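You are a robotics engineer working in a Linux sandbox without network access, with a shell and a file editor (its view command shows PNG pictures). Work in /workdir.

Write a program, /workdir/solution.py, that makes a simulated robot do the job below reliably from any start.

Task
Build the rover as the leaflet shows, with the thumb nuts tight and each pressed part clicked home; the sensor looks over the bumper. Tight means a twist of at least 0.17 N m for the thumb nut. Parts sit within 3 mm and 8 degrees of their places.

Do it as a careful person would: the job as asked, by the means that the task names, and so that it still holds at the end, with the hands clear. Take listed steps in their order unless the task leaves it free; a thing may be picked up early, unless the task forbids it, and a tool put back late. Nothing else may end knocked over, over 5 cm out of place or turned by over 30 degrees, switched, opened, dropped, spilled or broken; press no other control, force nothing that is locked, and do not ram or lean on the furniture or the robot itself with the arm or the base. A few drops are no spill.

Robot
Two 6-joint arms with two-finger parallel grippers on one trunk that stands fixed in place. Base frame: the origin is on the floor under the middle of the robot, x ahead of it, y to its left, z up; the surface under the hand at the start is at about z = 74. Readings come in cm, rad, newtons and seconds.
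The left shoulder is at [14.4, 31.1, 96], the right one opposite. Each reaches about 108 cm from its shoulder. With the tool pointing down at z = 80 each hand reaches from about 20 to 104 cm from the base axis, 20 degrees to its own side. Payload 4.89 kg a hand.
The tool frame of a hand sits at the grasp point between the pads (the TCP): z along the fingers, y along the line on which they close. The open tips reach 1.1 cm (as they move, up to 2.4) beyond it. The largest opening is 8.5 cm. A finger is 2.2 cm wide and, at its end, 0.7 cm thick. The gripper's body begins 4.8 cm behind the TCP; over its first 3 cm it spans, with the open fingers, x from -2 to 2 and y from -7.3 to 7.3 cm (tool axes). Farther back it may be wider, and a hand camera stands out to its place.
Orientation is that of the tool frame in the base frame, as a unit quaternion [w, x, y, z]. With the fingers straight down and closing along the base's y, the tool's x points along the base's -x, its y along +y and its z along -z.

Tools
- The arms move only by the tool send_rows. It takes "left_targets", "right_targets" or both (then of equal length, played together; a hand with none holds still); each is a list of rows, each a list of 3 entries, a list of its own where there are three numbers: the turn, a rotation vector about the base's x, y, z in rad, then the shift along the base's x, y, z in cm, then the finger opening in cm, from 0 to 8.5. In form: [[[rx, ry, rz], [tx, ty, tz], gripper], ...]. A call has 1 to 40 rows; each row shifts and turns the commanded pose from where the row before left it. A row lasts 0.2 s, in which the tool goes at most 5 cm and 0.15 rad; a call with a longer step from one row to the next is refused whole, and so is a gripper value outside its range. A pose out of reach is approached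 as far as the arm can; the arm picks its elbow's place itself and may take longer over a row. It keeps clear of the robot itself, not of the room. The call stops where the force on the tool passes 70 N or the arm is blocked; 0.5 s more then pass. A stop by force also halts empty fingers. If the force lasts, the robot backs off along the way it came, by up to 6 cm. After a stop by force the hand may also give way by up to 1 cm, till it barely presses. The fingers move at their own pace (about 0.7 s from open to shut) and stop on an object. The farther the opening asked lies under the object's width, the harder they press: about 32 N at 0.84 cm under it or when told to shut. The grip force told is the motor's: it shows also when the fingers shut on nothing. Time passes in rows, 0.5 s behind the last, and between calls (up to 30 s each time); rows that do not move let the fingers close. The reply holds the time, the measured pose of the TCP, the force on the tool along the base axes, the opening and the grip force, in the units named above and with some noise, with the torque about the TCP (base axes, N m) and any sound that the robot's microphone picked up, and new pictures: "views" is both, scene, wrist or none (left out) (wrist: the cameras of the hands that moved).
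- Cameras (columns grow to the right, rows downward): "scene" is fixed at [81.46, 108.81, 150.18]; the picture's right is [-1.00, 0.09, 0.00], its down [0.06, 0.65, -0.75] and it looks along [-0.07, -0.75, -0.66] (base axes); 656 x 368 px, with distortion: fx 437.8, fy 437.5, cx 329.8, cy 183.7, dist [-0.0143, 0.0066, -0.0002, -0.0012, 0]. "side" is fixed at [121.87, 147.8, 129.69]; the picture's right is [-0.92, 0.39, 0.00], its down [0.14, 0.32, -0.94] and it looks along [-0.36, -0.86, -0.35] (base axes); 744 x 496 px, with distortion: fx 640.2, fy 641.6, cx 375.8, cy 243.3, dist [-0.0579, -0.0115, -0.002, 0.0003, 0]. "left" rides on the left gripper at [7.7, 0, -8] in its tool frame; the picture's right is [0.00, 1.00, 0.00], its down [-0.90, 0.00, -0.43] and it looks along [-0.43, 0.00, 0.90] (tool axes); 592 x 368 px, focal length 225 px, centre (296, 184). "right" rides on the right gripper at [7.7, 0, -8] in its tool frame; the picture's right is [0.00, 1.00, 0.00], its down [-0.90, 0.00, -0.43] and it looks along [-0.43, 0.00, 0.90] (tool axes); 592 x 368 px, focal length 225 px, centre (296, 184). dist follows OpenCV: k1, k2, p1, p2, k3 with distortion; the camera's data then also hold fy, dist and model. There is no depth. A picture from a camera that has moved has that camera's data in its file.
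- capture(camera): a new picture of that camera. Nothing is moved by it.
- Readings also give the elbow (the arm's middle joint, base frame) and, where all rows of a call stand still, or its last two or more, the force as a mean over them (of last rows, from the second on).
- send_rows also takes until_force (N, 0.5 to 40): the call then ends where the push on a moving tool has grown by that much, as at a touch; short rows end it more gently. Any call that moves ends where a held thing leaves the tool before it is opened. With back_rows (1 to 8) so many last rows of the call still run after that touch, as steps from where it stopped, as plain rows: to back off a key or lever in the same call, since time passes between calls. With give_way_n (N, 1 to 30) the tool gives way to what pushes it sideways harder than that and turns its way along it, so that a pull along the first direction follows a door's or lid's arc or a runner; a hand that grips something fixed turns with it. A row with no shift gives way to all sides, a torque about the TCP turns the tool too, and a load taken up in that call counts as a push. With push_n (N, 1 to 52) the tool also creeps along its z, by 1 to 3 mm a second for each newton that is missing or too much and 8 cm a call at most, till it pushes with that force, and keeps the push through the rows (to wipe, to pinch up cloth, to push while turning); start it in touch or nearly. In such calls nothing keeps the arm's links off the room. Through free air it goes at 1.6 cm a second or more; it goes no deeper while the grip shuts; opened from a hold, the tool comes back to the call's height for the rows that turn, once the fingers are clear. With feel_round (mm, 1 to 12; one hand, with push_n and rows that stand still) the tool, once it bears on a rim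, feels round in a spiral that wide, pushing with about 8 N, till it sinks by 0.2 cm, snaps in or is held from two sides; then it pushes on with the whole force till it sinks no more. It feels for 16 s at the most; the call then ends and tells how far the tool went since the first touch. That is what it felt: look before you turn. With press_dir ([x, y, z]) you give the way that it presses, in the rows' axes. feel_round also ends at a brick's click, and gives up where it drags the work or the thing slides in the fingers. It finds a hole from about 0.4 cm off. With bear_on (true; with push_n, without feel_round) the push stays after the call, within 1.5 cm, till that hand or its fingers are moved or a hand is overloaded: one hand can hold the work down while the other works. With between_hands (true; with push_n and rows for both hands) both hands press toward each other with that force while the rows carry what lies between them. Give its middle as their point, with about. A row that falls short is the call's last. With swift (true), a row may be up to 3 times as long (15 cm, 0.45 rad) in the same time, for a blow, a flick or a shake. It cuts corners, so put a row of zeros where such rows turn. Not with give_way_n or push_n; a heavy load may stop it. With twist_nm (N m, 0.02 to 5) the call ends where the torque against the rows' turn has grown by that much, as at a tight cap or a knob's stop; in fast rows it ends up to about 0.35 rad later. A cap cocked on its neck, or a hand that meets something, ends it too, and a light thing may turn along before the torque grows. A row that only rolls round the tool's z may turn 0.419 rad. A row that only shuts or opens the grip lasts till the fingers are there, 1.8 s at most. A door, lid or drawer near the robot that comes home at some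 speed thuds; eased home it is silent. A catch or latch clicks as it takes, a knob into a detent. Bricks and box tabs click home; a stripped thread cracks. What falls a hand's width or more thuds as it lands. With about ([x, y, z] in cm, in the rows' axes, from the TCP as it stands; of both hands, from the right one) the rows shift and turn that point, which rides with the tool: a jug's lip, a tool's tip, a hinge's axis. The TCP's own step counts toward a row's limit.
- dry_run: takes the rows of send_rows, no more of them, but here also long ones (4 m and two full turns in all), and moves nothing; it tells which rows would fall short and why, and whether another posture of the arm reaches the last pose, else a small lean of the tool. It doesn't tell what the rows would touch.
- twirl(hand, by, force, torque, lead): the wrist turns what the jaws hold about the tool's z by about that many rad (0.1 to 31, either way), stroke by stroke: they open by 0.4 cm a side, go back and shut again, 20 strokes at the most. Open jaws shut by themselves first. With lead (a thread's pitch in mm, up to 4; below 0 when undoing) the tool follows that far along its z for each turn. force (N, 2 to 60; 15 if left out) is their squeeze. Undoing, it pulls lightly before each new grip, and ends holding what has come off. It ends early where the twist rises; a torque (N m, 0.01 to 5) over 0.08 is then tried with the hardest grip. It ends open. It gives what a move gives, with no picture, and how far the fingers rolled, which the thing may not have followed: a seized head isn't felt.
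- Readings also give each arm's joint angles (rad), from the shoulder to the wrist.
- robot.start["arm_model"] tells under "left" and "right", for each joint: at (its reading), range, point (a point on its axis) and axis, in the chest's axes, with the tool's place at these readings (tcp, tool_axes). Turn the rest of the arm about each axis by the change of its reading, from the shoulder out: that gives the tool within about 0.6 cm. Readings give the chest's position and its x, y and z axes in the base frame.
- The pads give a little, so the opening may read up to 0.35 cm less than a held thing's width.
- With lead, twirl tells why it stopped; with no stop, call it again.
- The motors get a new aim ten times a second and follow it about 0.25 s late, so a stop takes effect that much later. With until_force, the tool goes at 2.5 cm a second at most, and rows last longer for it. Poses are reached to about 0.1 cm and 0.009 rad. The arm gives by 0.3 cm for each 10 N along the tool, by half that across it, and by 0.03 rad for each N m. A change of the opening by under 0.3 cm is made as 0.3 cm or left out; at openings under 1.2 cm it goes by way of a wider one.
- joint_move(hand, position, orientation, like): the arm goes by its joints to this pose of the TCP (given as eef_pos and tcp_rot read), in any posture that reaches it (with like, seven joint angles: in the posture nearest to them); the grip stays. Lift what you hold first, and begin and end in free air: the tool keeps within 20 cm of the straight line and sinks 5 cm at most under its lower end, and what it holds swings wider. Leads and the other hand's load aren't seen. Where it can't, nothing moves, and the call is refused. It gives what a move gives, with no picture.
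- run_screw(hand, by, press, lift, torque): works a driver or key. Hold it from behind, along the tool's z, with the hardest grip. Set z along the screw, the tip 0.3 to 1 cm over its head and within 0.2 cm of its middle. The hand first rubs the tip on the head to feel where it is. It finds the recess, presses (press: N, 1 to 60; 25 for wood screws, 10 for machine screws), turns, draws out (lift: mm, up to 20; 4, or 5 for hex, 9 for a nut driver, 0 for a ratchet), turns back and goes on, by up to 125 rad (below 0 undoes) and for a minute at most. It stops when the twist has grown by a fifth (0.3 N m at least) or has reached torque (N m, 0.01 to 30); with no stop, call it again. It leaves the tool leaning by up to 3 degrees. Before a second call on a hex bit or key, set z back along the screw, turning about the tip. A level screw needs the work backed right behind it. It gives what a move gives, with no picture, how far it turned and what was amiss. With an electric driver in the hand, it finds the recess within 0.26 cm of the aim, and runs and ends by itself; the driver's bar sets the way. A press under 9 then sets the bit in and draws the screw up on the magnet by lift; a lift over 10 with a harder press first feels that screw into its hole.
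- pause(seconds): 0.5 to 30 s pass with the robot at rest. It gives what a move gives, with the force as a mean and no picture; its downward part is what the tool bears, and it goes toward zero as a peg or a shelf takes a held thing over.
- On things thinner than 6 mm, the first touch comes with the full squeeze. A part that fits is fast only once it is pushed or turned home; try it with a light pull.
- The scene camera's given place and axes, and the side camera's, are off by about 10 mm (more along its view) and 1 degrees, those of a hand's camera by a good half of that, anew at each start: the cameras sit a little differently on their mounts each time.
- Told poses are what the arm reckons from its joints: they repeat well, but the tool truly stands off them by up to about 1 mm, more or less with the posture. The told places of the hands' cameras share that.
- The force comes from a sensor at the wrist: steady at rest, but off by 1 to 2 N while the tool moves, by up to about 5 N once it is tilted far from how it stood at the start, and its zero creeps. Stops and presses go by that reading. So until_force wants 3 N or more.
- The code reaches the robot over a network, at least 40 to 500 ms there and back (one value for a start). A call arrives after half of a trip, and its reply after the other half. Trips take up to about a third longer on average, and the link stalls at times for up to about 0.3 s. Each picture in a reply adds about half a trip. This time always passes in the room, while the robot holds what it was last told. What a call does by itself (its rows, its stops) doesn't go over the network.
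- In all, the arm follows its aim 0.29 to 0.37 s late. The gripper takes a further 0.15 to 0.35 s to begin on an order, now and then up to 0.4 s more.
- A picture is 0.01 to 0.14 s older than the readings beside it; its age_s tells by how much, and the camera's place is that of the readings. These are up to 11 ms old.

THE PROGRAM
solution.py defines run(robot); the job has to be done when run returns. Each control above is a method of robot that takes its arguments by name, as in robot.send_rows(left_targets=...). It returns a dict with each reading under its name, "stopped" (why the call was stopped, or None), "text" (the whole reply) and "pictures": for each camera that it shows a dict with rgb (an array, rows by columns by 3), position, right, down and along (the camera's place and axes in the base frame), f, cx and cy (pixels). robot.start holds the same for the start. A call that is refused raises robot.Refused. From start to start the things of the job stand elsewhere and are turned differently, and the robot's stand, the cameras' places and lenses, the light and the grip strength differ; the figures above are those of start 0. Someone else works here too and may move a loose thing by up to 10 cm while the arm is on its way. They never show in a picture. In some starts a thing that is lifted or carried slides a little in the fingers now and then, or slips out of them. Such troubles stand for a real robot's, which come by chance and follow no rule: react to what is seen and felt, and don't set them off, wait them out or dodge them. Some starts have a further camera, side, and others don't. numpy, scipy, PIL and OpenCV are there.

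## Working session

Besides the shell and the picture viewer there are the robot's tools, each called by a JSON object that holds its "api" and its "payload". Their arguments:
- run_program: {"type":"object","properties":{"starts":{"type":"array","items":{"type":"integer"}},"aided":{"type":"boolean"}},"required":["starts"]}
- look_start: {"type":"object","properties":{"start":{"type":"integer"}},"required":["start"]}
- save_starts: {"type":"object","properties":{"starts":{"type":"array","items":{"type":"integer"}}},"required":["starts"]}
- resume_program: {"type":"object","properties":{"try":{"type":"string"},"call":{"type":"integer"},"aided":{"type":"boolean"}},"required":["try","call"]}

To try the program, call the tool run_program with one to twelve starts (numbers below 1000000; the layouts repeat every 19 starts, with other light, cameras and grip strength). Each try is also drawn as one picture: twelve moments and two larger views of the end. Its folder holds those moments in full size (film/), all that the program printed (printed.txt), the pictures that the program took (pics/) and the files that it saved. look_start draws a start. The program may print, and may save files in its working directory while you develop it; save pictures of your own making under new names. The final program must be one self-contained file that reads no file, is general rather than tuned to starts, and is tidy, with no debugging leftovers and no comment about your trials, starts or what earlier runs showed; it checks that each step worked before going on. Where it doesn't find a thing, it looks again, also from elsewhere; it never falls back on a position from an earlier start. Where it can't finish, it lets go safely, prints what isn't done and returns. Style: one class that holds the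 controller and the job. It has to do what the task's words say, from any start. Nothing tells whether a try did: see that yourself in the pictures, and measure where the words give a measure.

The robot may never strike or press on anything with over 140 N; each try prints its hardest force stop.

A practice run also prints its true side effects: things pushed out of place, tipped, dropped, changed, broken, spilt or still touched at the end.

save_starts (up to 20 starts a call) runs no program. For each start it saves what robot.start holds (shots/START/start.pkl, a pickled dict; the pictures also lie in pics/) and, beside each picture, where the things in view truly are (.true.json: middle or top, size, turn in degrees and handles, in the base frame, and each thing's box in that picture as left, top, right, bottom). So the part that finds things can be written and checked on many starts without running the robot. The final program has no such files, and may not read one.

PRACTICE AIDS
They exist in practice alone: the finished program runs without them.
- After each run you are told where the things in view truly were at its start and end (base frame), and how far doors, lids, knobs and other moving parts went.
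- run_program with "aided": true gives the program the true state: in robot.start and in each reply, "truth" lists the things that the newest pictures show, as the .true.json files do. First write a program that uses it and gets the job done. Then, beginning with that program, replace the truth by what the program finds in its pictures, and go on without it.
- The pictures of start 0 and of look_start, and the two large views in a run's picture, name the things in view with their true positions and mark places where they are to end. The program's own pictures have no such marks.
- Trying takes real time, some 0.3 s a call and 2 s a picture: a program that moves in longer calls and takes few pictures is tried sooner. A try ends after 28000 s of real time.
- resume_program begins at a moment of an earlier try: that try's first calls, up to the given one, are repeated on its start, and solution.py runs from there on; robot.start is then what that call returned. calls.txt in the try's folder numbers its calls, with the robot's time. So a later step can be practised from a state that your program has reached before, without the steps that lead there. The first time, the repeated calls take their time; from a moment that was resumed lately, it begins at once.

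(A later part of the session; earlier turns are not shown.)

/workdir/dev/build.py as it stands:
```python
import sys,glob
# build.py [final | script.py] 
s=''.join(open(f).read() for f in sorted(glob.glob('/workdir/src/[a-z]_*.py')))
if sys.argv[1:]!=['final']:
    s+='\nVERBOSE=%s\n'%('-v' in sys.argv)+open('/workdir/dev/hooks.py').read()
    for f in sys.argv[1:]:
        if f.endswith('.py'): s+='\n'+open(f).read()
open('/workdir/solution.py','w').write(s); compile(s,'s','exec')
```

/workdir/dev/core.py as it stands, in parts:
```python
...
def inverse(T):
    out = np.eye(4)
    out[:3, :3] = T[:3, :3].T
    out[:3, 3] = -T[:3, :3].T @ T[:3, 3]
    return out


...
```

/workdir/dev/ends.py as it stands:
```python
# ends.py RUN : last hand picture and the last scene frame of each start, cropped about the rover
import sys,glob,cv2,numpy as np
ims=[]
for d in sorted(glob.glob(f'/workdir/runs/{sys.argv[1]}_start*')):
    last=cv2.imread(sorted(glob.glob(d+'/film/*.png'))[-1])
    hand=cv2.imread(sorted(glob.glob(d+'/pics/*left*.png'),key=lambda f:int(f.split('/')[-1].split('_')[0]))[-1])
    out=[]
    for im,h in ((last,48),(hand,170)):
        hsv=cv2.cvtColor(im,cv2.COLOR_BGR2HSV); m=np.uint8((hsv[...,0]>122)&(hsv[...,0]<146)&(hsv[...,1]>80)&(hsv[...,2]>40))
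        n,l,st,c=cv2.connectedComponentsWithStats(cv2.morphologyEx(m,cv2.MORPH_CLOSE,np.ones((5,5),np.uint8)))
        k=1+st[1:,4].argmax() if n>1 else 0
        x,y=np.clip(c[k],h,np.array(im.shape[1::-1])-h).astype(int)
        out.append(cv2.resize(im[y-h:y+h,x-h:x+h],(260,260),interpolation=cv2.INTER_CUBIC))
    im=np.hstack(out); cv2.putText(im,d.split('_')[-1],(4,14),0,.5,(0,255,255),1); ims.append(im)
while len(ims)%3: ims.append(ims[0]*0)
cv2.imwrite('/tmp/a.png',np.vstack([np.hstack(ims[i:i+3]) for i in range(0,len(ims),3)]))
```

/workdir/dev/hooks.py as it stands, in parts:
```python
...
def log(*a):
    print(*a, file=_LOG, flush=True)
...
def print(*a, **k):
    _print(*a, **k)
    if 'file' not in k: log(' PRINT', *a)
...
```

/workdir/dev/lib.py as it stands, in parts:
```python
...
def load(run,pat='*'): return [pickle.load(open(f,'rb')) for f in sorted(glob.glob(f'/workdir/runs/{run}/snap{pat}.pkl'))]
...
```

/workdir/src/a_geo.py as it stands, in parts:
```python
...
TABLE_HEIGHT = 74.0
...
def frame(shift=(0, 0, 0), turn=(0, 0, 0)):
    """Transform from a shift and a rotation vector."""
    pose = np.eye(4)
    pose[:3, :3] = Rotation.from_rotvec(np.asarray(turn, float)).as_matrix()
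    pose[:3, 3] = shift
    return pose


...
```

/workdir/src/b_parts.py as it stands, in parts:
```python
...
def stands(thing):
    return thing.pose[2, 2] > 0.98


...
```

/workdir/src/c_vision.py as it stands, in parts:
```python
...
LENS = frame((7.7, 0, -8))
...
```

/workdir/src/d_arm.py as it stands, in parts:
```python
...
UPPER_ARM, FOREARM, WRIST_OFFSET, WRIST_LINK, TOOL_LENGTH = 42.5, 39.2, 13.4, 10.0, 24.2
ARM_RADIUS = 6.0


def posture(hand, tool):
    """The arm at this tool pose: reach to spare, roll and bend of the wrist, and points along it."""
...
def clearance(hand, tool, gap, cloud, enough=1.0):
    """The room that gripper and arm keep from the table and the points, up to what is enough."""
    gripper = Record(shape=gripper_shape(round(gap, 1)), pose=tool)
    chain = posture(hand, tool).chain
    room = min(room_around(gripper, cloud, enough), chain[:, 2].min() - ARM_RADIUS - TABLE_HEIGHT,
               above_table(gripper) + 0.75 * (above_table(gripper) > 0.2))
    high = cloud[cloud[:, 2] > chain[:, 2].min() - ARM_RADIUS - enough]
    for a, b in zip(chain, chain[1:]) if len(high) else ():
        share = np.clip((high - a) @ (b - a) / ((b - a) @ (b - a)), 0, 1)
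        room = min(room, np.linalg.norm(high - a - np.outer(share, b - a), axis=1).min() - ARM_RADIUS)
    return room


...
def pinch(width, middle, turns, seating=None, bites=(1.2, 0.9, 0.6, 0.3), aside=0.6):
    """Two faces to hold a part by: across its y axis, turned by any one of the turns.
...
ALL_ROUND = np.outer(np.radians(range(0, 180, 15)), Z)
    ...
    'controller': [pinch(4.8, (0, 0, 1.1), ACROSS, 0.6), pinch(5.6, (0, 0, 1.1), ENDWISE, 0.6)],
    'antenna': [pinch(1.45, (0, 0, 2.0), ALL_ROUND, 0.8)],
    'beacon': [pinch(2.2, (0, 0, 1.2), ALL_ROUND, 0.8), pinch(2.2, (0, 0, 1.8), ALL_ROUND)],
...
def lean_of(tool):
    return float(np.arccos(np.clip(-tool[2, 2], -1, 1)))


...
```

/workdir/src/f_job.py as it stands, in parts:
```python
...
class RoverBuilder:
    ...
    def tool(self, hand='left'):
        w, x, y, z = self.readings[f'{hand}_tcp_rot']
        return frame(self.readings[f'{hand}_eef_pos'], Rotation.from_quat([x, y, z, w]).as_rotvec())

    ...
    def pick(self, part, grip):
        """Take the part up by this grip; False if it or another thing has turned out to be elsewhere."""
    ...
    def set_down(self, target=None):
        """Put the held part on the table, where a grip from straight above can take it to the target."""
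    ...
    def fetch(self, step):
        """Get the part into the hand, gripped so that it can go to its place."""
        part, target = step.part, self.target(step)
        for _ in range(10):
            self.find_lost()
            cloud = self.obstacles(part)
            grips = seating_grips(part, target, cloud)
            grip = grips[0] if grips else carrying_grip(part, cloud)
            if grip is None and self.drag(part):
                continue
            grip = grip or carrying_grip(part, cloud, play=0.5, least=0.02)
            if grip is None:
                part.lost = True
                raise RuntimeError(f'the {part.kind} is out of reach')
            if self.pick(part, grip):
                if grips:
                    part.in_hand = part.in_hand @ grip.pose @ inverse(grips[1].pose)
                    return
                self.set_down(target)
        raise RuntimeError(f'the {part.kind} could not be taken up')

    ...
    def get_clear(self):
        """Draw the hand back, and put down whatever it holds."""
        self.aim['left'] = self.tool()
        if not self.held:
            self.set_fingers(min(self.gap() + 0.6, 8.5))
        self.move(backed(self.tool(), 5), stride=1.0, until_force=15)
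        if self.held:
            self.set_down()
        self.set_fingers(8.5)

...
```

View /tmp/a.png

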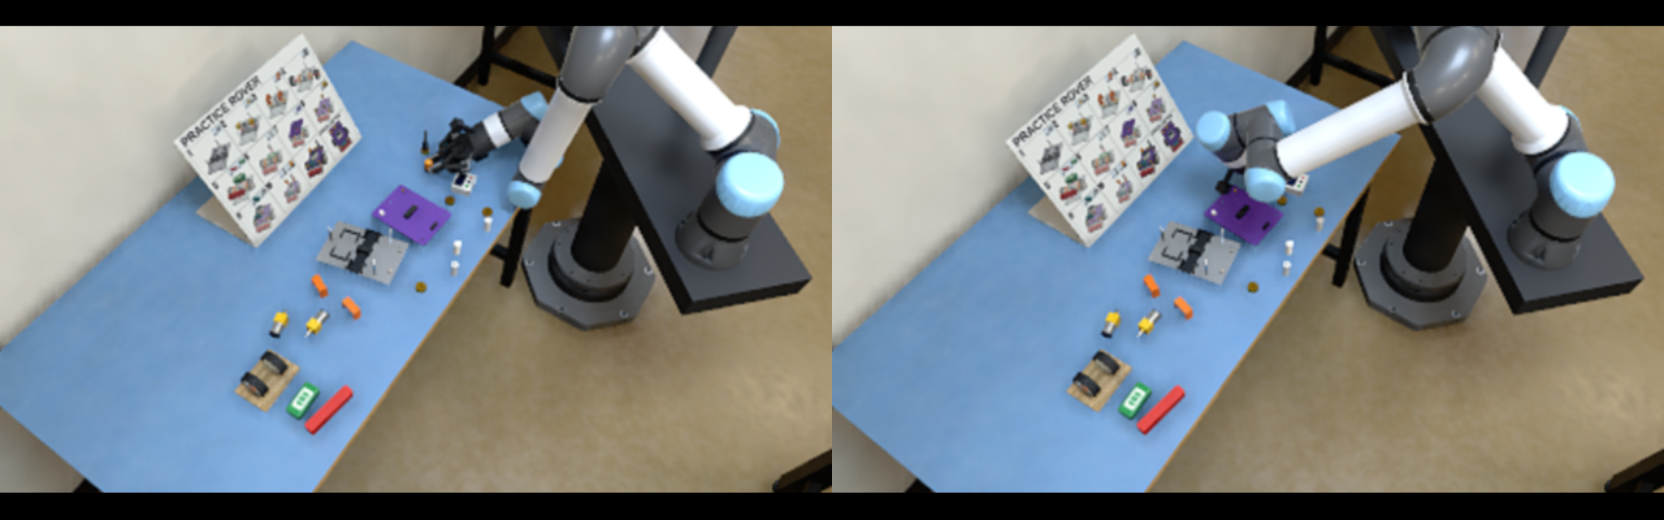

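```bash
cd /workdir && python3 - <<'E'
def sub(p,a,b):
    s=open(p).read(); assert s.count(a)==1,(p,a,s.count(a)); open(p,'w').write(s.replace(a,b))
sub('src/d_arm.py',"ARM_RADIUS = 6.0\n","ARM_RADIUS = 6.0\n# The height that the bulky joint at the end of the forearm keeps above the table.\nKNEE_HEIGHT = 10.0\n")
sub('src/d_arm.py',"chain[:, 2].min() - ARM_RADIUS - TABLE_HEIGHT,","chain[1, 2] - KNEE_HEIGHT - TABLE_HEIGHT,")
sub('src/d_arm.py',"pinch(1.45, (0, 0, 2.0), ALL_ROUND, 0.8)","pinch(1.45, (0, 0, 2.8), ALL_ROUND, 1.6)")
sub('src/f_job.py',"""until_force=15)
        if self.held:""","""until_force=15)
        self.aim['left'] = self.tool()
        if self.held:""")
sub('src/f_job.py',"""            if self.pick(part, grip):
                if grips:
                    part.in_hand = part.in_hand @ grip.pose @ inverse(grips[1].pose)
                    return
                self.set_down(target)
""","""            toppled = not stands(part)
            if self.pick(part, grip):
                if grips:
                    part.in_hand = part.in_hand @ grip.pose @ inverse(grips[1].pose)
                    return
                self.set_down(target)
                part.lost |= toppled
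""")
E
export OMP_NUM_THREADS=1; python3 dev/chain.py antenna nut beacon
cat > /tmp/t.py <<'E'
# lowest knee and smallest arm room in the recorded views of the normal runs
import sys,os; sys.path.insert(0,'/workdir/dev'); os.environ['PARTS']='a b c d'
from lib import *
out=[]
for f in glob.glob('/workdir/runs/03[02]*/s0*.pkl'):
    p=pickle.load(open(f,'rb')); told=frame(p['position']); told[:3,:3]=np.array([p['right'],p['down'],p['along']]).T
    t=told@inverse(LENS); out.append((round(posture('left',t).chain[1,2]-74,1),round(t[2,3],1),round(np.degrees(lean_of(t))),f[14:]))
for o in sorted(out)[:14]: print(o)
print([o for o in sorted(out) if o[3].startswith('030')][:3])
E
python3 /tmp/t.py
```

```text
antenna flip [30>60 f0.0 o0][30>60 f0.0 o0]ok | [30>60 f0.0 o0][30>60 f0.0 o0]ok | [30>60 f0.0 o0][30>60 f0.0 o0]ok
antenna +x [30>60 f0.0 o0]ok | [30>60 f0.0 o0]ok | [30>60 f0.0 o0]ok
nut flip [55>35 f0.0 o0][50>40 f0.0 o0]ok | [55>35 f0.0 o0][45>45 f0.1 o0]ok | [55>35 f0.0 o0][45>45 f0.1 o0]ok
nut +x [50>40 f0.0 o0]ok | [45>45 f0.1 o0]ok | [20>60 f0.1 o10]ok
beacon flip [30>60 f0.0 o0][30>60 f0.0 o0]ok | [30>60 f0.0 o0][45>40 f0.0 o5]ok | [30>60 f0.0 o0][30>60 f0.0 o0]ok
beacon +x [30>60 f0.0 o0]ok | [30>60 f0.0 o0]ok | [15>60 f0.0 o15]ok
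(np.float64(9.5), np.float64(78.8), 60, '032_start107/s0207.pkl')
(np.float64(9.8), np.float64(79.4), 60, '032_start107/s0212.pkl')
(np.float64(11.1), np.float64(81.4), 60, '032_start113/s0106.pkl')
(np.float64(11.4), np.float64(81.5), 60, '032_start113/s0195.pkl')
(np.float64(14.5), np.float64(81.7), 60, '032_start113/s0164.pkl')
(np.float64(15.7), np.float64(81.4), 54, '032_start113/s0228.pkl')
(np.float64(17.2), np.float64(84.5), 54, '032_start107/s0305.pkl')
(np.float64(17.5), np.float64(84.5), 54, '032_start111/s0500.pkl')
(np.float64(17.8), np.float64(81.4), 60, '032_start109/s0108.pkl')
(np.float64(17.8), np.float64(83.3), 55, '032_start108/s0340.pkl')
(np.float64(18.0), np.float64(81.1), 60, '032_start112/s0207.pkl')
(np.float64(18.0), np.float64(81.5), 60, '032_start109/s0215.pkl')
(np.float64(18.1), np.float64(81.9), 45, '030_start204/s0161.pkl')
(np.float64(18.2), np.float64(82.1), 45, '030_start204/s0156.pkl')
[(np.float64(18.1), np.float64(81.9), 45, '030_start204/s0161.pkl'), (np.float64(18.2), np.float64(82.1), 45, '030_start204/s0156.pkl'), (np.float64(18.5), np.float64(82.0), 44, '030_start207/s0243.pkl')]
```

```bash
cd /workdir && sed -i 's/^KNEE_HEIGHT = 10.0/KNEE_HEIGHT = 12.0/' src/d_arm.py && python3 dev/build.py && cat > dev/chk.py <<'E'
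# chk.py RUN : clicks, nut torques, setbacks and arm blocks of each start
import sys,glob,re
for d in sorted(glob.glob(f'/workdir/runs/{sys.argv[1]}_start*')):
    t=open(d+'/log.txt').read()
    tw=[max(map(float,m.split())) for m in re.findall(r'TIGHTEN \w+ \[(.*?)\]',t)]
    heard=re.findall(r"'heard': '([^']*)'",t)
    print(d[-3:],'snaps',sum('snap' in h for h in heard),[h for h in heard if h!='snap'],tw,'tips',t.count('FINGERTIPS'),'blocked',t.count('arm was blocked'),'lost',re.findall(r'FOUND (\w+)',t))
E
```

```text
(no output)
```

{"api": "run_program", "payload": {"starts": [212,213,214,215,216,217,218,219,220,221,222,223]}}

```text
start 212: the program ran to its end; ended at 1336 s after 504 calls; force stops 0; side effects: none; picture: runs/033_start212/film.png
truly, at the start (base frame, cm): rover chassis middle [81.5, 32.4, 77.4], turned -145.0 degrees; gear motor middle [95.4, 43.5, 75.2], turned 63.0 degrees; gear motor middle [105.0, 38.9, 75.2], turned 45.0 degrees; rover battery middle [99.1, 56.3, 75.1], turned -139.0 degrees; spacer middle [64.9, 35.4, 75.8], turned -103.0 degrees; spacer middle [58.1, 27.6, 75.8], turned -113.0 degrees; spacer middle [53.0, 24.7, 75.8], turned -131.0 degrees; rover deck middle [70.2, 19.7, 76.3], turned -155.0 degrees; motor clip middle [87.7, 40.5, 75.5], turned -136.0 degrees; rover wheel middle [113.0, 53.5, 77.6], turned -62.0 degrees; motor clip middle [96.1, 35.2, 75.5], turned -154.0 degrees; rover wheel middle [107.9, 51.2, 77.6], turned -62.0 degrees; bumper middle [89.6, 58.7, 75.1], turned -148.0 degrees; thumb nut middle [50.7, 18.8, 74.6], turned -149.0 degrees; thumb nut middle [47.2, 14.3, 74.6], turned -129.0 degrees; thumb nut middle [45.7, 8.7, 74.6], turned -127.0 degrees
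truly, at the end (base frame, cm): rover chassis middle [81.1, 32.3, 77.4], turned -147.0 degrees; gear motor middle [84.3, 34.8, 76.8], turned 33.0 degrees; gear motor middle [77.6, 30.4, 76.8], turned 37.0 degrees; rover battery middle [83.6, 28.7, 76.5], turned 33.0 degrees; spacer middle [85.5, 25.8, 77.2], turned -169.0 degrees; spacer middle [74.5, 34.0, 77.2], turned -168.0 degrees; spacer middle [82.3, 39.1, 77.2], turned 180.0 degrees; rover deck middle [81.9, 31.2, 79.8], turned -147.0 degrees; motor clip middle [84.7, 35.1, 77.0], turned -147.0 degrees; rover wheel middle [86.9, 36.5, 76.8], turned -56.0 degrees; motor clip middle [77.2, 30.2, 77.0], turned -147.0 degrees; rover wheel middle [75.0, 28.7, 76.8], turned -57.0 degrees; bumper middle [76.8, 38.9, 76.6], turned -147.0 degrees; thumb nut middle [74.6, 33.9, 80.0], turned -157.0 degrees; thumb nut middle [82.2, 39.0, 80.0], turned -146.0 degrees; thumb nut middle [85.5, 25.8, 80.0], turned -114.0 degrees
The rover is built.

start 213: the program ran to its end; ended at 1343 s after 470 calls; force stops 0; side effects: none; picture: runs/033_start213/film.png
truly, at the start (base frame, cm): rover chassis middle [82.9, 27.6, 77.4], turned -162.0 degrees; gear motor middle [95.4, 44.0, 75.2], turned 68.0 degrees; gear motor middle [105.4, 35.7, 75.2], turned 16.0 degrees; rover battery middle [98.2, 57.4, 75.1], turned -143.0 degrees; spacer middle [71.1, 39.3, 75.8], turned -144.0 degrees; spacer middle [63.8, 32.0, 75.8], turned -128.0 degrees; spacer middle [66.1, 26.7, 75.8], turned -142.0 degrees; rover deck middle [69.2, 11.9, 76.3], turned -135.0 degrees; motor clip middle [95.8, 35.6, 75.5], turned -133.0 degrees; rover wheel middle [110.6, 52.3, 77.6], turned -69.0 degrees; motor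 clip middle [84.5, 47.0, 75.5], turned -123.0 degrees; rover wheel middle [105.3, 50.6, 77.6], turned -69.0 degrees; bumper middle [88.1, 57.4, 75.1], turned -151.0 degrees; thumb nut middle [58.7, 21.7, 74.6], turned -130.0 degrees; thumb nut middle [50.2, 20.6, 74.6], turned -137.0 degrees; thumb nut middle [45.2, 13.7, 74.6], turned -124.0 degrees
truly, at the end (base frame, cm): rover chassis middle [83.0, 27.8, 77.4], turned -163.0 degrees; gear motor middle [86.7, 29.3, 76.8], turned 17.0 degrees; gear motor middle [79.0, 26.9, 76.8], turned 17.0 degrees; rover battery middle [84.3, 23.6, 76.5], turned 17.0 degrees; spacer middle [85.2, 20.3, 77.2], turned 132.0 degrees; spacer middle [85.9, 33.9, 77.2], turned 150.0 degrees; spacer middle [77.1, 31.2, 77.2], turned 152.0 degrees; rover deck middle [83.4, 26.5, 79.8], turned -163.0 degrees; motor clip middle [78.6, 26.8, 77.0], turned -163.0 degrees; rover wheel middle [89.7, 30.2, 76.8], turned 107.0 degrees; motor clip middle [87.2, 29.4, 77.0], turned -163.0 degrees; rover wheel middle [76.0, 26.0, 76.8], turned -72.0 degrees; bumper middle [80.7, 35.3, 76.6], turned -163.0 degrees; thumb nut middle [85.3, 20.3, 80.0], turned -170.0 degrees; thumb nut middle [77.1, 31.1, 80.0], turned -156.0 degrees; thumb nut middle [85.9, 33.9, 80.0], turned -127.0 degrees
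The rover is built.

start 214: the program ran to its end; ended at 1153 s after 451 calls; force stops 0; side effects: none; picture: runs/033_start214/film.png
truly, at the start (base frame, cm): rover chassis middle [81.8, 32.7, 77.4], turned -139.0 degrees; gear motor middle [95.1, 27.9, 75.2], turned 35.0 degrees; gear motor middle [99.1, 36.5, 75.2], turned 58.0 degrees; rover battery middle [102.2, 58.8, 75.1], turned -111.0 degrees; spacer middle [63.5, 35.4, 75.8], turned -122.0 degrees; spacer middle [56.9, 27.8, 75.8], turned -103.0 degrees; spacer middle [60.3, 30.5, 75.8], turned -151.0 degrees; rover deck middle [70.6, 16.8, 76.3], turned -124.0 degrees; motor clip middle [92.7, 39.3, 75.5], turned -142.0 degrees; rover wheel middle [112.6, 56.3, 77.6], turned -38.0 degrees; motor clip middle [86.6, 43.3, 75.5], turned -99.0 degrees; rover wheel middle [108.8, 52.1, 77.6], turned -38.0 degrees; bumper middle [86.4, 53.0, 75.1], turned -121.0 degrees; thumb nut middle [52.9, 18.5, 74.6], turned -131.0 degrees; thumb nut middle [49.1, 14.7, 74.6], turned -140.0 degrees; thumb nut middle [41.9, 14.1, 74.6], turned -133.0 degrees
truly, at the end (base frame, cm): rover chassis middle [81.6, 32.5, 77.4], turned -140.0 degrees; gear motor middle [84.5, 35.4, 76.8], turned 36.0 degrees; gear motor middle [78.3, 30.2, 76.8], turned 43.0 degrees; rover battery middle [84.4, 29.2, 76.5], turned -141.0 degrees; spacer middle [86.6, 26.5, 77.2], turned -175.0 degrees; spacer middle [81.9, 39.3, 77.2], turned -153.0 degrees; spacer middle [74.9, 33.4, 77.2], turned 153.0 degrees; rover deck middle [82.4, 31.4, 79.8], turned -140.0 degrees; motor clip middle [77.9, 29.9, 77.0], turned -140.0 degrees; rover wheel middle [86.9, 37.4, 76.8], turned -50.0 degrees; motor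 clip middle [84.9, 35.7, 77.1], turned -141.0 degrees; rover wheel middle [75.9, 28.2, 76.8], turned 130.0 degrees; bumper middle [76.6, 38.5, 76.6], turned -140.0 degrees; thumb nut middle [86.7, 26.5, 80.0], turned -136.0 degrees; thumb nut middle [74.9, 33.4, 80.0], turned -149.0 degrees; thumb nut middle [81.9, 39.3, 80.0], turned -134.0 degrees
The rover is built.

start 215: the program ran to its end; ended at 1409 s after 493 calls; force stops 0; side effects: none; picture: runs/033_start215/film.png
truly, at the start (base frame, cm): rover chassis middle [83.0, 30.6, 77.4], turned -158.0 degrees; gear motor middle [92.3, 42.7, 75.2], turned 48.0 degrees; gear motor middle [102.0, 34.4, 75.2], turned 71.0 degrees; rover battery middle [102.9, 62.3, 75.1], turned -144.0 degrees; spacer middle [65.1, 22.5, 75.8], turned -126.0 degrees; spacer middle [57.1, 28.7, 75.8], turned -121.0 degrees; spacer middle [67.8, 25.4, 75.8], turned -165.0 degrees; rover deck middle [75.8, 7.2, 76.3], turned -158.0 degrees; motor clip middle [97.5, 46.2, 75.5], turned -135.0 degrees; rover wheel middle [110.6, 52.9, 77.6], turned -64.0 degrees; motor clip middle [86.3, 49.3, 75.5], turned -161.0 degrees; rover wheel middle [105.4, 50.8, 77.6], turned -64.0 degrees; bumper middle [89.4, 59.7, 75.1], turned -130.0 degrees; thumb nut middle [52.6, 18.8, 74.6], turned -129.0 degrees; thumb nut middle [60.1, 20.6, 74.6], turned -131.0 degrees; thumb nut middle [41.7, 9.3, 74.6], turned -105.0 degrees
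truly, at the end (base frame, cm): rover chassis middle [82.6, 30.4, 77.4], turned -159.0 degrees; gear motor middle [86.3, 32.2, 76.8], turned 18.0 degrees; gear motor middle [78.8, 29.3, 76.8], turned 25.0 degrees; rover battery middle [84.2, 26.4, 76.5], turned 22.0 degrees; spacer middle [76.6, 33.4, 77.2], turned 150.0 degrees; spacer middle [85.2, 36.7, 77.2], turned 168.0 degrees; spacer middle [85.6, 23.2, 77.2], turned 134.0 degrees; rover deck middle [83.2, 29.2, 79.8], turned -159.0 degrees; motor clip middle [78.3, 29.1, 77.0], turned -158.0 degrees; rover wheel middle [89.2, 33.4, 76.8], turned -68.0 degrees; motor clip middle [86.7, 32.4, 77.0], turned -159.0 degrees; rover wheel middle [75.9, 28.1, 76.8], turned -69.0 degrees; bumper middle [79.8, 37.7, 76.6], turned -158.0 degrees; thumb nut middle [76.6, 33.3, 80.0], turned -138.0 degrees; thumb nut middle [85.5, 23.1, 80.0], turned -157.0 degrees; thumb nut middle [85.1, 36.7, 80.0], turned -100.0 degrees
The rover is built.

start 216: the program ran to its end; ended at 1397 s after 520 calls; force stops 0; side effects: none; picture: runs/033_start216/film.png
truly, at the start (base frame, cm): rover chassis middle [80.8, 26.9, 77.4], turned -123.0 degrees; gear motor middle [96.7, 44.7, 75.2], turned 24.0 degrees; gear motor middle [100.0, 34.1, 75.2], turned 16.0 degrees; rover battery middle [96.1, 57.1, 75.1], turned -128.0 degrees; spacer middle [69.9, 39.0, 75.8], turned -129.0 degrees; spacer middle [63.2, 35.0, 75.8], turned -148.0 degrees; spacer middle [58.5, 28.4, 75.8], turned -133.0 degrees; rover deck middle [67.9, 14.7, 76.3], turned -143.0 degrees; motor clip middle [83.2, 46.9, 75.5], turned -128.0 degrees; rover wheel middle [110.7, 56.5, 77.6], turned -28.0 degrees; motor clip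 middle [75.0, 44.8, 75.5], turned -147.0 degrees; rover wheel middle [107.8, 51.7, 77.6], turned -28.0 degrees; bumper middle [88.9, 58.0, 75.1], turned -141.0 degrees; thumb nut middle [51.4, 20.2, 74.6], turned -107.0 degrees; thumb nut middle [47.6, 13.8, 74.6], turned -130.0 degrees; thumb nut middle [47.6, -0.7, 74.6], turned -101.0 degrees
truly, at the end (base frame, cm): rover chassis middle [80.7, 26.7, 77.4], turned -125.0 degrees; gear motor middle [82.8, 30.1, 76.8], turned 52.0 degrees; gear motor middle [78.2, 23.7, 76.8], turned 55.0 degrees; rover battery middle [84.3, 24.3, 76.5], turned -125.0 degrees; spacer middle [87.2, 22.3, 77.2], turned -174.0 degrees; spacer middle [74.0, 25.9, 77.2], turned 174.0 degrees; spacer middle [79.4, 33.3, 77.2], turned -169.0 degrees; rover deck middle [81.8, 25.9, 79.8], turned -125.0 degrees; motor clip middle [77.9, 23.2, 77.0], turned -125.0 degrees; rover wheel middle [84.5, 32.7, 76.8], turned -35.0 degrees; motor clip middle [83.0, 30.6, 77.0], turned -125.0 degrees; rover wheel middle [76.4, 21.1, 76.8], turned 144.0 degrees; bumper middle [74.3, 31.2, 76.6], turned -125.0 degrees; thumb nut middle [74.0, 25.8, 80.0], turned -118.0 degrees; thumb nut middle [79.3, 33.3, 80.0], turned -124.0 degrees; thumb nut middle [87.2, 22.2, 80.0], turned -108.0 degrees
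The rover is built.

start 217: the program ran to its end; ended at 1286 s after 494 calls; force stops 0; side effects: none; picture: runs/033_start217/film.png
truly, at the start (base frame, cm): rover chassis middle [85.5, 32.0, 77.4], turned -161.0 degrees; gear motor middle [96.9, 43.3, 75.2], turned 48.0 degrees; gear motor middle [104.1, 38.1, 75.2], turned 32.0 degrees; rover battery middle [103.7, 61.9, 75.1], turned -168.0 degrees; spacer middle [70.6, 37.1, 75.8], turned -140.0 degrees; spacer middle [65.4, 37.3, 75.8], turned -152.0 degrees; spacer middle [55.2, 25.2, 75.8], turned -132.0 degrees; rover deck middle [67.6, 19.6, 76.3], turned -151.0 degrees; motor clip middle [82.3, 51.4, 75.5], turned -159.0 degrees; rover wheel middle [110.4, 52.2, 77.6], turned -39.0 degrees; motor clip middle [90.9, 51.2, 75.5], turned -133.0 degrees; rover wheel middle [106.7, 48.0, 77.6], turned -39.0 degrees; bumper middle [94.6, 63.6, 75.1], turned -118.0 degrees; thumb nut middle [48.9, 21.0, 74.6], turned -130.0 degrees; thumb nut middle [47.9, 15.1, 74.6], turned -134.0 degrees; thumb nut middle [43.3, 7.4, 74.6], turned -146.0 degrees
truly, at the end (base frame, cm): rover chassis middle [85.4, 32.3, 77.4], turned -162.0 degrees; gear motor middle [89.1, 33.9, 76.8], turned 18.0 degrees; gear motor middle [81.4, 31.4, 76.8], turned 21.0 degrees; rover battery middle [86.8, 28.2, 76.5], turned 18.0 degrees; spacer middle [87.8, 24.9, 77.2], turned 132.0 degrees; spacer middle [79.5, 35.5, 77.2], turned 129.0 degrees; spacer middle [88.2, 38.4, 77.2], turned 152.0 degrees; rover deck middle [85.7, 31.0, 79.8], turned -162.0 degrees; motor clip middle [89.5, 34.0, 77.0], turned -162.0 degrees; rover wheel middle [92.1, 34.8, 76.8], turned -72.0 degrees; motor clip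 middle [81.0, 31.2, 77.0], turned -163.0 degrees; rover wheel middle [78.5, 30.4, 76.8], turned 108.0 degrees; bumper middle [83.0, 39.8, 76.6], turned -162.0 degrees; thumb nut middle [88.2, 38.4, 80.0], turned -140.0 degrees; thumb nut middle [79.5, 35.6, 80.0], turned -137.0 degrees; thumb nut middle [87.8, 24.8, 80.0], turned -147.0 degrees
The rover is built.

start 218: the program ran to its end; ended at 1369 s after 554 calls; force stops 0; side effects: none; picture: runs/033_start218/film.png
truly, at the start (base frame, cm): rover chassis middle [83.1, 27.1, 77.4], turned -153.0 degrees; gear motor middle [97.7, 32.4, 75.2], turned 19.0 degrees; gear motor middle [102.4, 42.5, 75.2], turned 59.0 degrees; rover battery middle [100.8, 59.2, 75.1], turned -160.0 degrees; spacer middle [64.8, 32.0, 75.8], turned -155.0 degrees; spacer middle [62.7, 24.0, 75.8], turned -118.0 degrees; spacer middle [54.9, 24.7, 75.8], turned -125.0 degrees; rover deck middle [69.0, 14.1, 76.3], turned -126.0 degrees; motor clip middle [94.9, 48.0, 75.5], turned -122.0 degrees; rover wheel middle [112.4, 55.2, 77.6], turned -32.0 degrees; motor clip middle [87.4, 49.9, 75.5], turned -138.0 degrees; rover wheel middle [109.1, 50.6, 77.6], turned -32.0 degrees; bumper middle [84.0, 55.3, 75.1], turned -126.0 degrees; thumb nut middle [51.3, 18.5, 74.6], turned -157.0 degrees; thumb nut middle [57.4, 18.9, 74.6], turned -145.0 degrees; thumb nut middle [43.4, 7.9, 74.6], turned -154.0 degrees
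truly, at the end (base frame, cm): rover chassis middle [82.7, 26.7, 77.4], turned -153.0 degrees; gear motor middle [86.2, 28.8, 76.8], turned 24.0 degrees; gear motor middle [79.0, 25.2, 76.8], turned -63.0 degrees; rover battery middle [84.7, 22.8, 76.5], turned -153.0 degrees; spacer middle [86.2, 19.7, 77.2], turned 138.0 degrees; spacer middle [76.4, 29.0, 77.2], turned -160.0 degrees; spacer middle [84.5, 33.2, 77.2], turned -178.0 degrees; rover deck middle [83.3, 25.4, 79.8], turned -153.0 degrees; motor clip middle [78.5, 25.0, 77.0], turned -153.0 degrees; rover wheel middle [89.0, 30.2, 76.8], turned -63.0 degrees; motor clip middle [86.6, 29.1, 77.0], turned -153.0 degrees; rover wheel middle [76.2, 23.8, 76.8], turned 117.0 degrees; bumper middle [79.2, 33.7, 76.6], turned -153.0 degrees; thumb nut middle [76.4, 29.1, 80.0], turned -166.0 degrees; thumb nut middle [86.2, 19.7, 80.0], turned -154.0 degrees; thumb nut middle [84.6, 33.2, 80.0], turned -142.0 degrees
Setback: the motor slipped out of the fingers.
Setback: the motor slipped out of the fingers.
Setback: the battery slipped out of the fingers.
The rover is built.

start 219: the program ran to its end; ended at 1314 s after 519 calls; force stops 0; side effects: none; picture: runs/033_start219/film.png
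truly, at the start (base frame, cm): rover chassis middle [80.9, 32.3, 77.4], turned -148.0 degrees; gear motor middle [91.9, 40.2, 75.2], turned 64.0 degrees; gear motor middle [103.9, 37.1, 75.2], turned 81.0 degrees; rover battery middle [102.5, 59.7, 75.1], turned -117.0 degrees; spacer middle [63.9, 36.6, 75.8], turned -148.0 degrees; spacer middle [60.6, 33.4, 75.8], turned -129.0 degrees; spacer middle [59.2, 25.8, 75.8], turned -127.0 degrees; rover deck middle [69.1, 18.7, 76.3], turned -132.0 degrees; motor clip middle [92.2, 51.3, 75.5], turned -122.0 degrees; rover wheel middle [112.7, 51.4, 77.6], turned -65.0 degrees; motor clip middle [85.7, 50.4, 75.5], turned -147.0 degrees; rover wheel middle [107.5, 49.3, 77.6], turned -65.0 degrees; bumper middle [93.9, 61.1, 75.1], turned -133.0 degrees; thumb nut middle [53.0, 19.4, 74.6], turned -129.0 degrees; thumb nut middle [48.4, 12.3, 74.6], turned -132.0 degrees; thumb nut middle [46.8, 17.9, 74.6], turned -153.0 degrees
truly, at the end (base frame, cm): rover chassis middle [80.4, 32.0, 77.4], turned -149.0 degrees; gear motor middle [83.7, 34.3, 76.8], turned 31.0 degrees; gear motor middle [76.8, 30.2, 76.8], turned 35.0 degrees; rover battery middle [82.6, 28.2, 76.5], turned -149.0 degrees; spacer middle [84.4, 25.2, 77.2], turned 144.0 degrees; spacer middle [81.8, 38.6, 77.2], turned 166.0 degrees; spacer middle [73.9, 33.8, 77.2], turned 175.0 degrees; rover deck middle [81.0, 30.8, 79.8], turned -149.0 degrees; motor clip middle [76.3, 29.9, 77.0], turned -149.0 degrees; rover wheel middle [86.3, 36.0, 76.8], turned -58.0 degrees; motor clip middle [84.0, 34.6, 77.0], turned -148.0 degrees; rover wheel middle [74.1, 28.6, 76.8], turned -59.0 degrees; bumper middle [76.3, 38.7, 76.6], turned -149.0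 degrees; thumb nut middle [84.4, 25.3, 80.0], turned -143.0 degrees; thumb nut middle [73.9, 33.8, 80.0], turned -135.0 degrees; thumb nut middle [81.7, 38.6, 80.0], turned -161.0 degrees
Setback: the motor slipped out of the fingers.
Setback: the nut does not sit in its place.
Setback: the nut is fast, but not seen in its place.
The rover is built.

start 220: the program ran to its end; ended at 1720 s after 670 calls; force stops 0; side effects: none; picture: runs/033_start220/film.png
truly, at the start (base frame, cm): rover chassis middle [85.5, 29.2, 77.4], turned -141.0 degrees; gear motor middle [93.6, 42.5, 75.2], turned 70.0 degrees; gear motor middle [102.6, 34.0, 75.2], turned 38.0 degrees; rover battery middle [98.6, 56.9, 75.1], turned -146.0 degrees; spacer middle [63.3, 33.9, 75.8], turned -151.0 degrees; spacer middle [57.1, 28.1, 75.8], turned -116.0 degrees; spacer middle [53.7, 26.4, 75.8], turned -141.0 degrees; rover deck middle [68.8, 20.2, 76.3], turned -112.0 degrees; motor clip middle [84.5, 50.4, 75.5], turned -146.0 degrees; rover wheel middle [112.5, 54.4, 77.6], turned -62.0 degrees; motor clip middle [81.6, 44.8, 75.5], turned -156.0 degrees; rover wheel middle [107.5, 52.0, 77.6], turned -62.0 degrees; bumper middle [91.8, 57.6, 75.1], turned -134.0 degrees; thumb nut middle [49.8, 21.1, 74.6], turned -130.0 degrees; thumb nut middle [46.2, 17.6, 74.6], turned -133.0 degrees; thumb nut middle [43.8, 9.3, 74.6], turned -131.0 degrees
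truly, at the end (base frame, cm): rover chassis middle [84.7, 28.7, 77.4], turned -141.0 degrees; gear motor middle [87.7, 31.4, 76.8], turned 36.0 degrees; gear motor middle [81.4, 26.4, 76.8], turned 42.0 degrees; rover battery middle [87.5, 25.2, 76.5], turned 39.0 degrees; spacer middle [89.5, 22.5, 77.2], turned 160.0 degrees; spacer middle [78.0, 29.7, 77.2], turned -166.0 degrees; spacer middle [85.2, 35.4, 77.2], turned 175.0 degrees; rover deck middle [85.5, 27.5, 79.8], turned -142.0 degrees; motor clip middle [81.0, 26.1, 77.0], turned -142.0 degrees; rover wheel middle [90.1, 33.4, 76.8], turned -51.0 degrees; motor clip middle [88.0, 31.7, 77.0], turned -141.0 degrees; rover wheel middle [79.0, 24.5, 76.8], turned -51.0 degrees; bumper middle [79.8, 34.8, 76.6], turned -141.0 degrees; thumb nut middle [78.0, 29.6, 80.0], turned -21.0 degrees; thumb nut middle [85.2, 35.4, 80.0], turned -144.0 degrees; thumb nut middle [89.6, 22.5, 80.0], turned -130.0 degrees
Setback: the nut slipped out of the fingers.
Setback: the fingers missed the nut.
The rover is built.

start 221: the program ran to its end; ended at 1534 s after 576 calls; force stops 0; side effects: none; picture: runs/033_start221/film.png
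truly, at the start (base frame, cm): rover chassis middle [79.8, 31.9, 77.4], turned -118.0 degrees; gear motor middle [97.1, 45.1, 75.2], turned 62.0 degrees; gear motor middle [103.8, 40.3, 75.2], turned 77.0 degrees; rover battery middle [100.9, 58.5, 75.1], turned -144.0 degrees; spacer middle [69.1, 27.2, 75.8], turned -136.0 degrees; spacer middle [64.4, 29.4, 75.8], turned -125.0 degrees; spacer middle [57.5, 23.7, 75.8], turned -173.0 degrees; rover deck middle [66.7, 16.3, 76.3], turned -133.0 degrees; motor clip middle [95.6, 37.6, 75.5], turned -142.0 degrees; rover wheel middle [111.5, 53.1, 77.6], turned -71.0 degrees; motor clip middle [89.4, 42.3, 75.5], turned -115.0 degrees; rover wheel middle [106.1, 51.6, 77.6], turned -71.0 degrees; bumper middle [84.2, 52.1, 75.1], turned -108.0 degrees; thumb nut middle [50.9, 20.6, 74.6], turned -142.0 degrees; thumb nut middle [45.3, 16.0, 74.6], turned -144.0 degrees; thumb nut middle [47.5, 11.4, 74.6], turned -136.0 degrees
truly, at the end (base frame, cm): rover chassis middle [79.8, 31.4, 77.4], turned -119.0 degrees; gear motor middle [81.5, 35.1, 76.8], turned 151.0 degrees; gear motor middle [77.6, 28.0, 76.8], turned 65.0 degrees; rover battery middle [83.6, 29.3, 76.5], turned -119.0 degrees; spacer middle [86.7, 27.5, 77.2], turned 152.0 degrees; spacer middle [73.2, 29.7, 77.2], turned -157.0 degrees; spacer middle [77.7, 37.7, 77.2], turned 158.0 degrees; rover deck middle [81.0, 30.7, 79.8], turned -119.0 degrees; motor clip middle [77.3, 27.6, 77.0], turned -119.0 degrees; rover wheel middle [83.0, 37.8, 76.8], turned -28.0 degrees; motor clip middle [81.6, 35.5, 77.0], turned -118.0 degrees; rover wheel middle [76.1, 25.3, 76.8], turned -29.0 degrees; bumper middle [72.9, 35.1, 76.6], turned -119.0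 degrees; thumb nut middle [73.2, 29.7, 80.0], turned -156.0 degrees; thumb nut middle [77.7, 37.8, 80.0], turned -160.0 degrees; thumb nut middle [86.7, 27.6, 80.0], turned -138.0 degrees
Setback: the motor slipped out of the fingers.
Setback: the nut slipped out of the fingers.
The rover is built.

start 222: the program ran to its end; ended at 1310 s after 503 calls; force stops 0; side effects: none; picture: runs/033_start222/film.png
truly, at the start (base frame, cm): rover chassis middle [83.0, 27.7, 77.4], turned -117.0 degrees; gear motor middle [101.1, 30.7, 75.2], turned 25.0 degrees; gear motor middle [94.6, 40.4, 75.2], turned 65.0 degrees; rover battery middle [101.0, 54.7, 75.1], turned -142.0 degrees; spacer middle [68.8, 33.1, 75.8], turned -112.0 degrees; spacer middle [60.7, 32.7, 75.8], turned -114.0 degrees; spacer middle [55.3, 24.8, 75.8], turned -134.0 degrees; rover deck middle [66.4, 17.5, 76.3], turned -151.0 degrees; motor clip middle [81.9, 51.1, 75.5], turned -165.0 degrees; rover wheel middle [111.1, 53.1, 77.6], turned -37.0 degrees; motor clip middle [82.2, 44.6, 75.5], turned -139.0 degrees; rover wheel middle [107.4, 48.8, 77.6], turned -37.0 degrees; bumper middle [91.3, 62.4, 75.1], turned -140.0 degrees; thumb nut middle [50.3, 19.3, 74.6], turned -122.0 degrees; thumb nut middle [45.6, 17.3, 74.6], turned -140.0 degrees; thumb nut middle [42.1, 4.3, 74.6], turned -154.0 degrees
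truly, at the end (base frame, cm): rover chassis middle [82.7, 27.9, 77.4], turned -118.0 degrees; gear motor middle [80.5, 24.5, 76.8], turned -114.0 degrees; gear motor middle [84.2, 31.6, 76.8], turned -121.0 degrees; rover battery middle [86.6, 25.9, 76.5], turned 62.0 degrees; spacer middle [89.6, 24.2, 77.2], turned -143.0 degrees; spacer middle [76.2, 26.1, 77.2], turned -139.0 degrees; spacer middle [80.5, 34.3, 77.2], turned -151.0 degrees; rover deck middle [83.8, 27.3, 79.8], turned -118.0 degrees; motor clip middle [80.3, 24.1, 77.0], turned -118.0 degrees; rover wheel middle [85.7, 34.4, 76.8], turned -28.0 degrees; motor clip middle [84.4, 32.1, 77.0], turned -117.0 degrees; rover wheel middle [79.0, 21.7, 76.8], turned 153.0 degrees; bumper middle [75.7, 31.5, 76.6], turned -118.0 degrees; thumb nut middle [76.1, 26.1, 80.0], turned -123.0 degrees; thumb nut middle [80.4, 34.3, 80.0], turned -151.0 degrees; thumb nut middle [89.6, 24.3, 80.0], turned -149.0 degrees
The rover is built.

start 223: the program ran to its end; ended at 1292 s after 482 calls; force stops 0; side effects: none; picture: runs/033_start223/film.png
truly, at the start (base frame, cm): rover chassis middle [85.9, 30.1, 77.4], turned -120.0 degrees; gear motor middle [96.9, 46.3, 75.2], turned 57.0 degrees; gear motor middle [102.2, 35.7, 75.2], turned 19.0 degrees; rover battery middle [102.2, 58.5, 75.1], turned -137.0 degrees; spacer middle [65.3, 34.9, 75.8], turned -122.0 degrees; spacer middle [60.0, 26.9, 75.8], turned -156.0 degrees; spacer middle [55.9, 28.7, 75.8], turned -144.0 degrees; rover deck middle [67.6, 17.3, 76.3], turned -107.0 degrees; motor clip middle [95.0, 38.1, 75.5], turned -157.0 degrees; rover wheel middle [111.7, 56.2, 77.6], turned -35.0 degrees;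 motor clip middle [91.2, 42.9, 75.5], turned -130.0 degrees; rover wheel middle [108.2, 51.8, 77.6], turned -35.0 degrees; bumper middle [90.5, 60.9, 75.1], turned -137.0 degrees; thumb nut middle [52.2, 20.0, 74.6], turned -157.0 degrees; thumb nut middle [47.1, 17.0, 74.6], turned -142.0 degrees; thumb nut middle [43.7, 8.8, 74.6], turned -132.0 degrees
truly, at the end (base frame, cm): rover chassis middle [86.3, 30.3, 77.4], turned -120.0 degrees; gear motor middle [88.0, 33.9, 76.8], turned 57.0 degrees; gear motor middle [84.0, 27.0, 76.8], turned 63.0 degrees; rover battery middle [90.1, 28.0, 76.5], turned 60.0 degrees; spacer middle [93.0, 26.4, 77.2], turned -163.0 degrees; spacer middle [79.7, 28.8, 77.2], turned -158.0 degrees; spacer middle [84.3, 36.8, 77.2], turned 179.0 degrees; rover deck middle [87.5, 29.5, 79.8], turned -120.0 degrees; motor clip middle [83.7, 26.6, 77.0], turned -121.0 degrees; rover wheel middle [89.6, 36.6, 76.8], turned -30.0 degrees; motor clip middle [88.2, 34.3, 77.0], turned -120.0 degrees; rover wheel middle [82.4, 24.3, 76.8], turned 150.0 degrees; bumper middle [79.5, 34.2, 76.6], turned -120.0 degrees; thumb nut middle [93.1, 26.3, 80.0], turned -171.0 degrees; thumb nut middle [84.3, 36.7, 80.0], turned -155.0 degrees; thumb nut middle [79.7, 28.8, 80.0], turned -129.0 degrees
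The rover is built.
```

```bash
cd /workdir && python3 dev/chk.py 033 2>&1 | tail -60 && python3 dev/ends.py 033 && ls runs | tail -15
```

```text
212 snaps 9 [] [0.27, 0.25, 0.25] tips 0 blocked 0 lost ['bumper']
213 snaps 9 [] [0.25, 0.27, 0.29] tips 0 blocked 0 lost []
214 snaps 9 ['pop'] [0.24, 0.27, 0.26] tips 0 blocked 0 lost []
215 snaps 9 [] [0.17, 0.25, 0.27, 0.28] tips 0 blocked 0 lost []
216 snaps 9 [] [0.27, 0.23, 0.28] tips 0 blocked 0 lost ['spacer', 'sensor', 'controller']
217 snaps 9 [] [0.27, 0.28, 0.3] tips 0 blocked 0 lost []
218 snaps 9 ['thud'] [0.24, 0.24, 0.23] tips 0 blocked 0 lost ['motor', 'motor', 'battery']
219 snaps 9 ['thud'] [0.26, 0.26, 0.23] tips 0 blocked 0 lost ['motor']
220 snaps 9 [] [0.24, 0.25, 0.25] tips 0 blocked 0 lost ['nut', 'nut', 'nut', 'nut', 'nut', 'nut']
221 snaps 9 [] [0.27, 0.29, 0.27] tips 0 blocked 0 lost ['motor', 'bumper', 'nut']
222 snaps 9 [] [0.19, 0.28, 0.25, 0.29] tips 0 blocked 0 lost []
223 snaps 9 [] [0.24, 0.26, 0.26] tips 0 blocked 0 lost []
032_start111
032_start112
032_start113
033_start212
033_start213
033_start214
033_start215
033_start216
033_start217
033_start218
033_start219
033_start220
033_start221
033_start222
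033_start223
```

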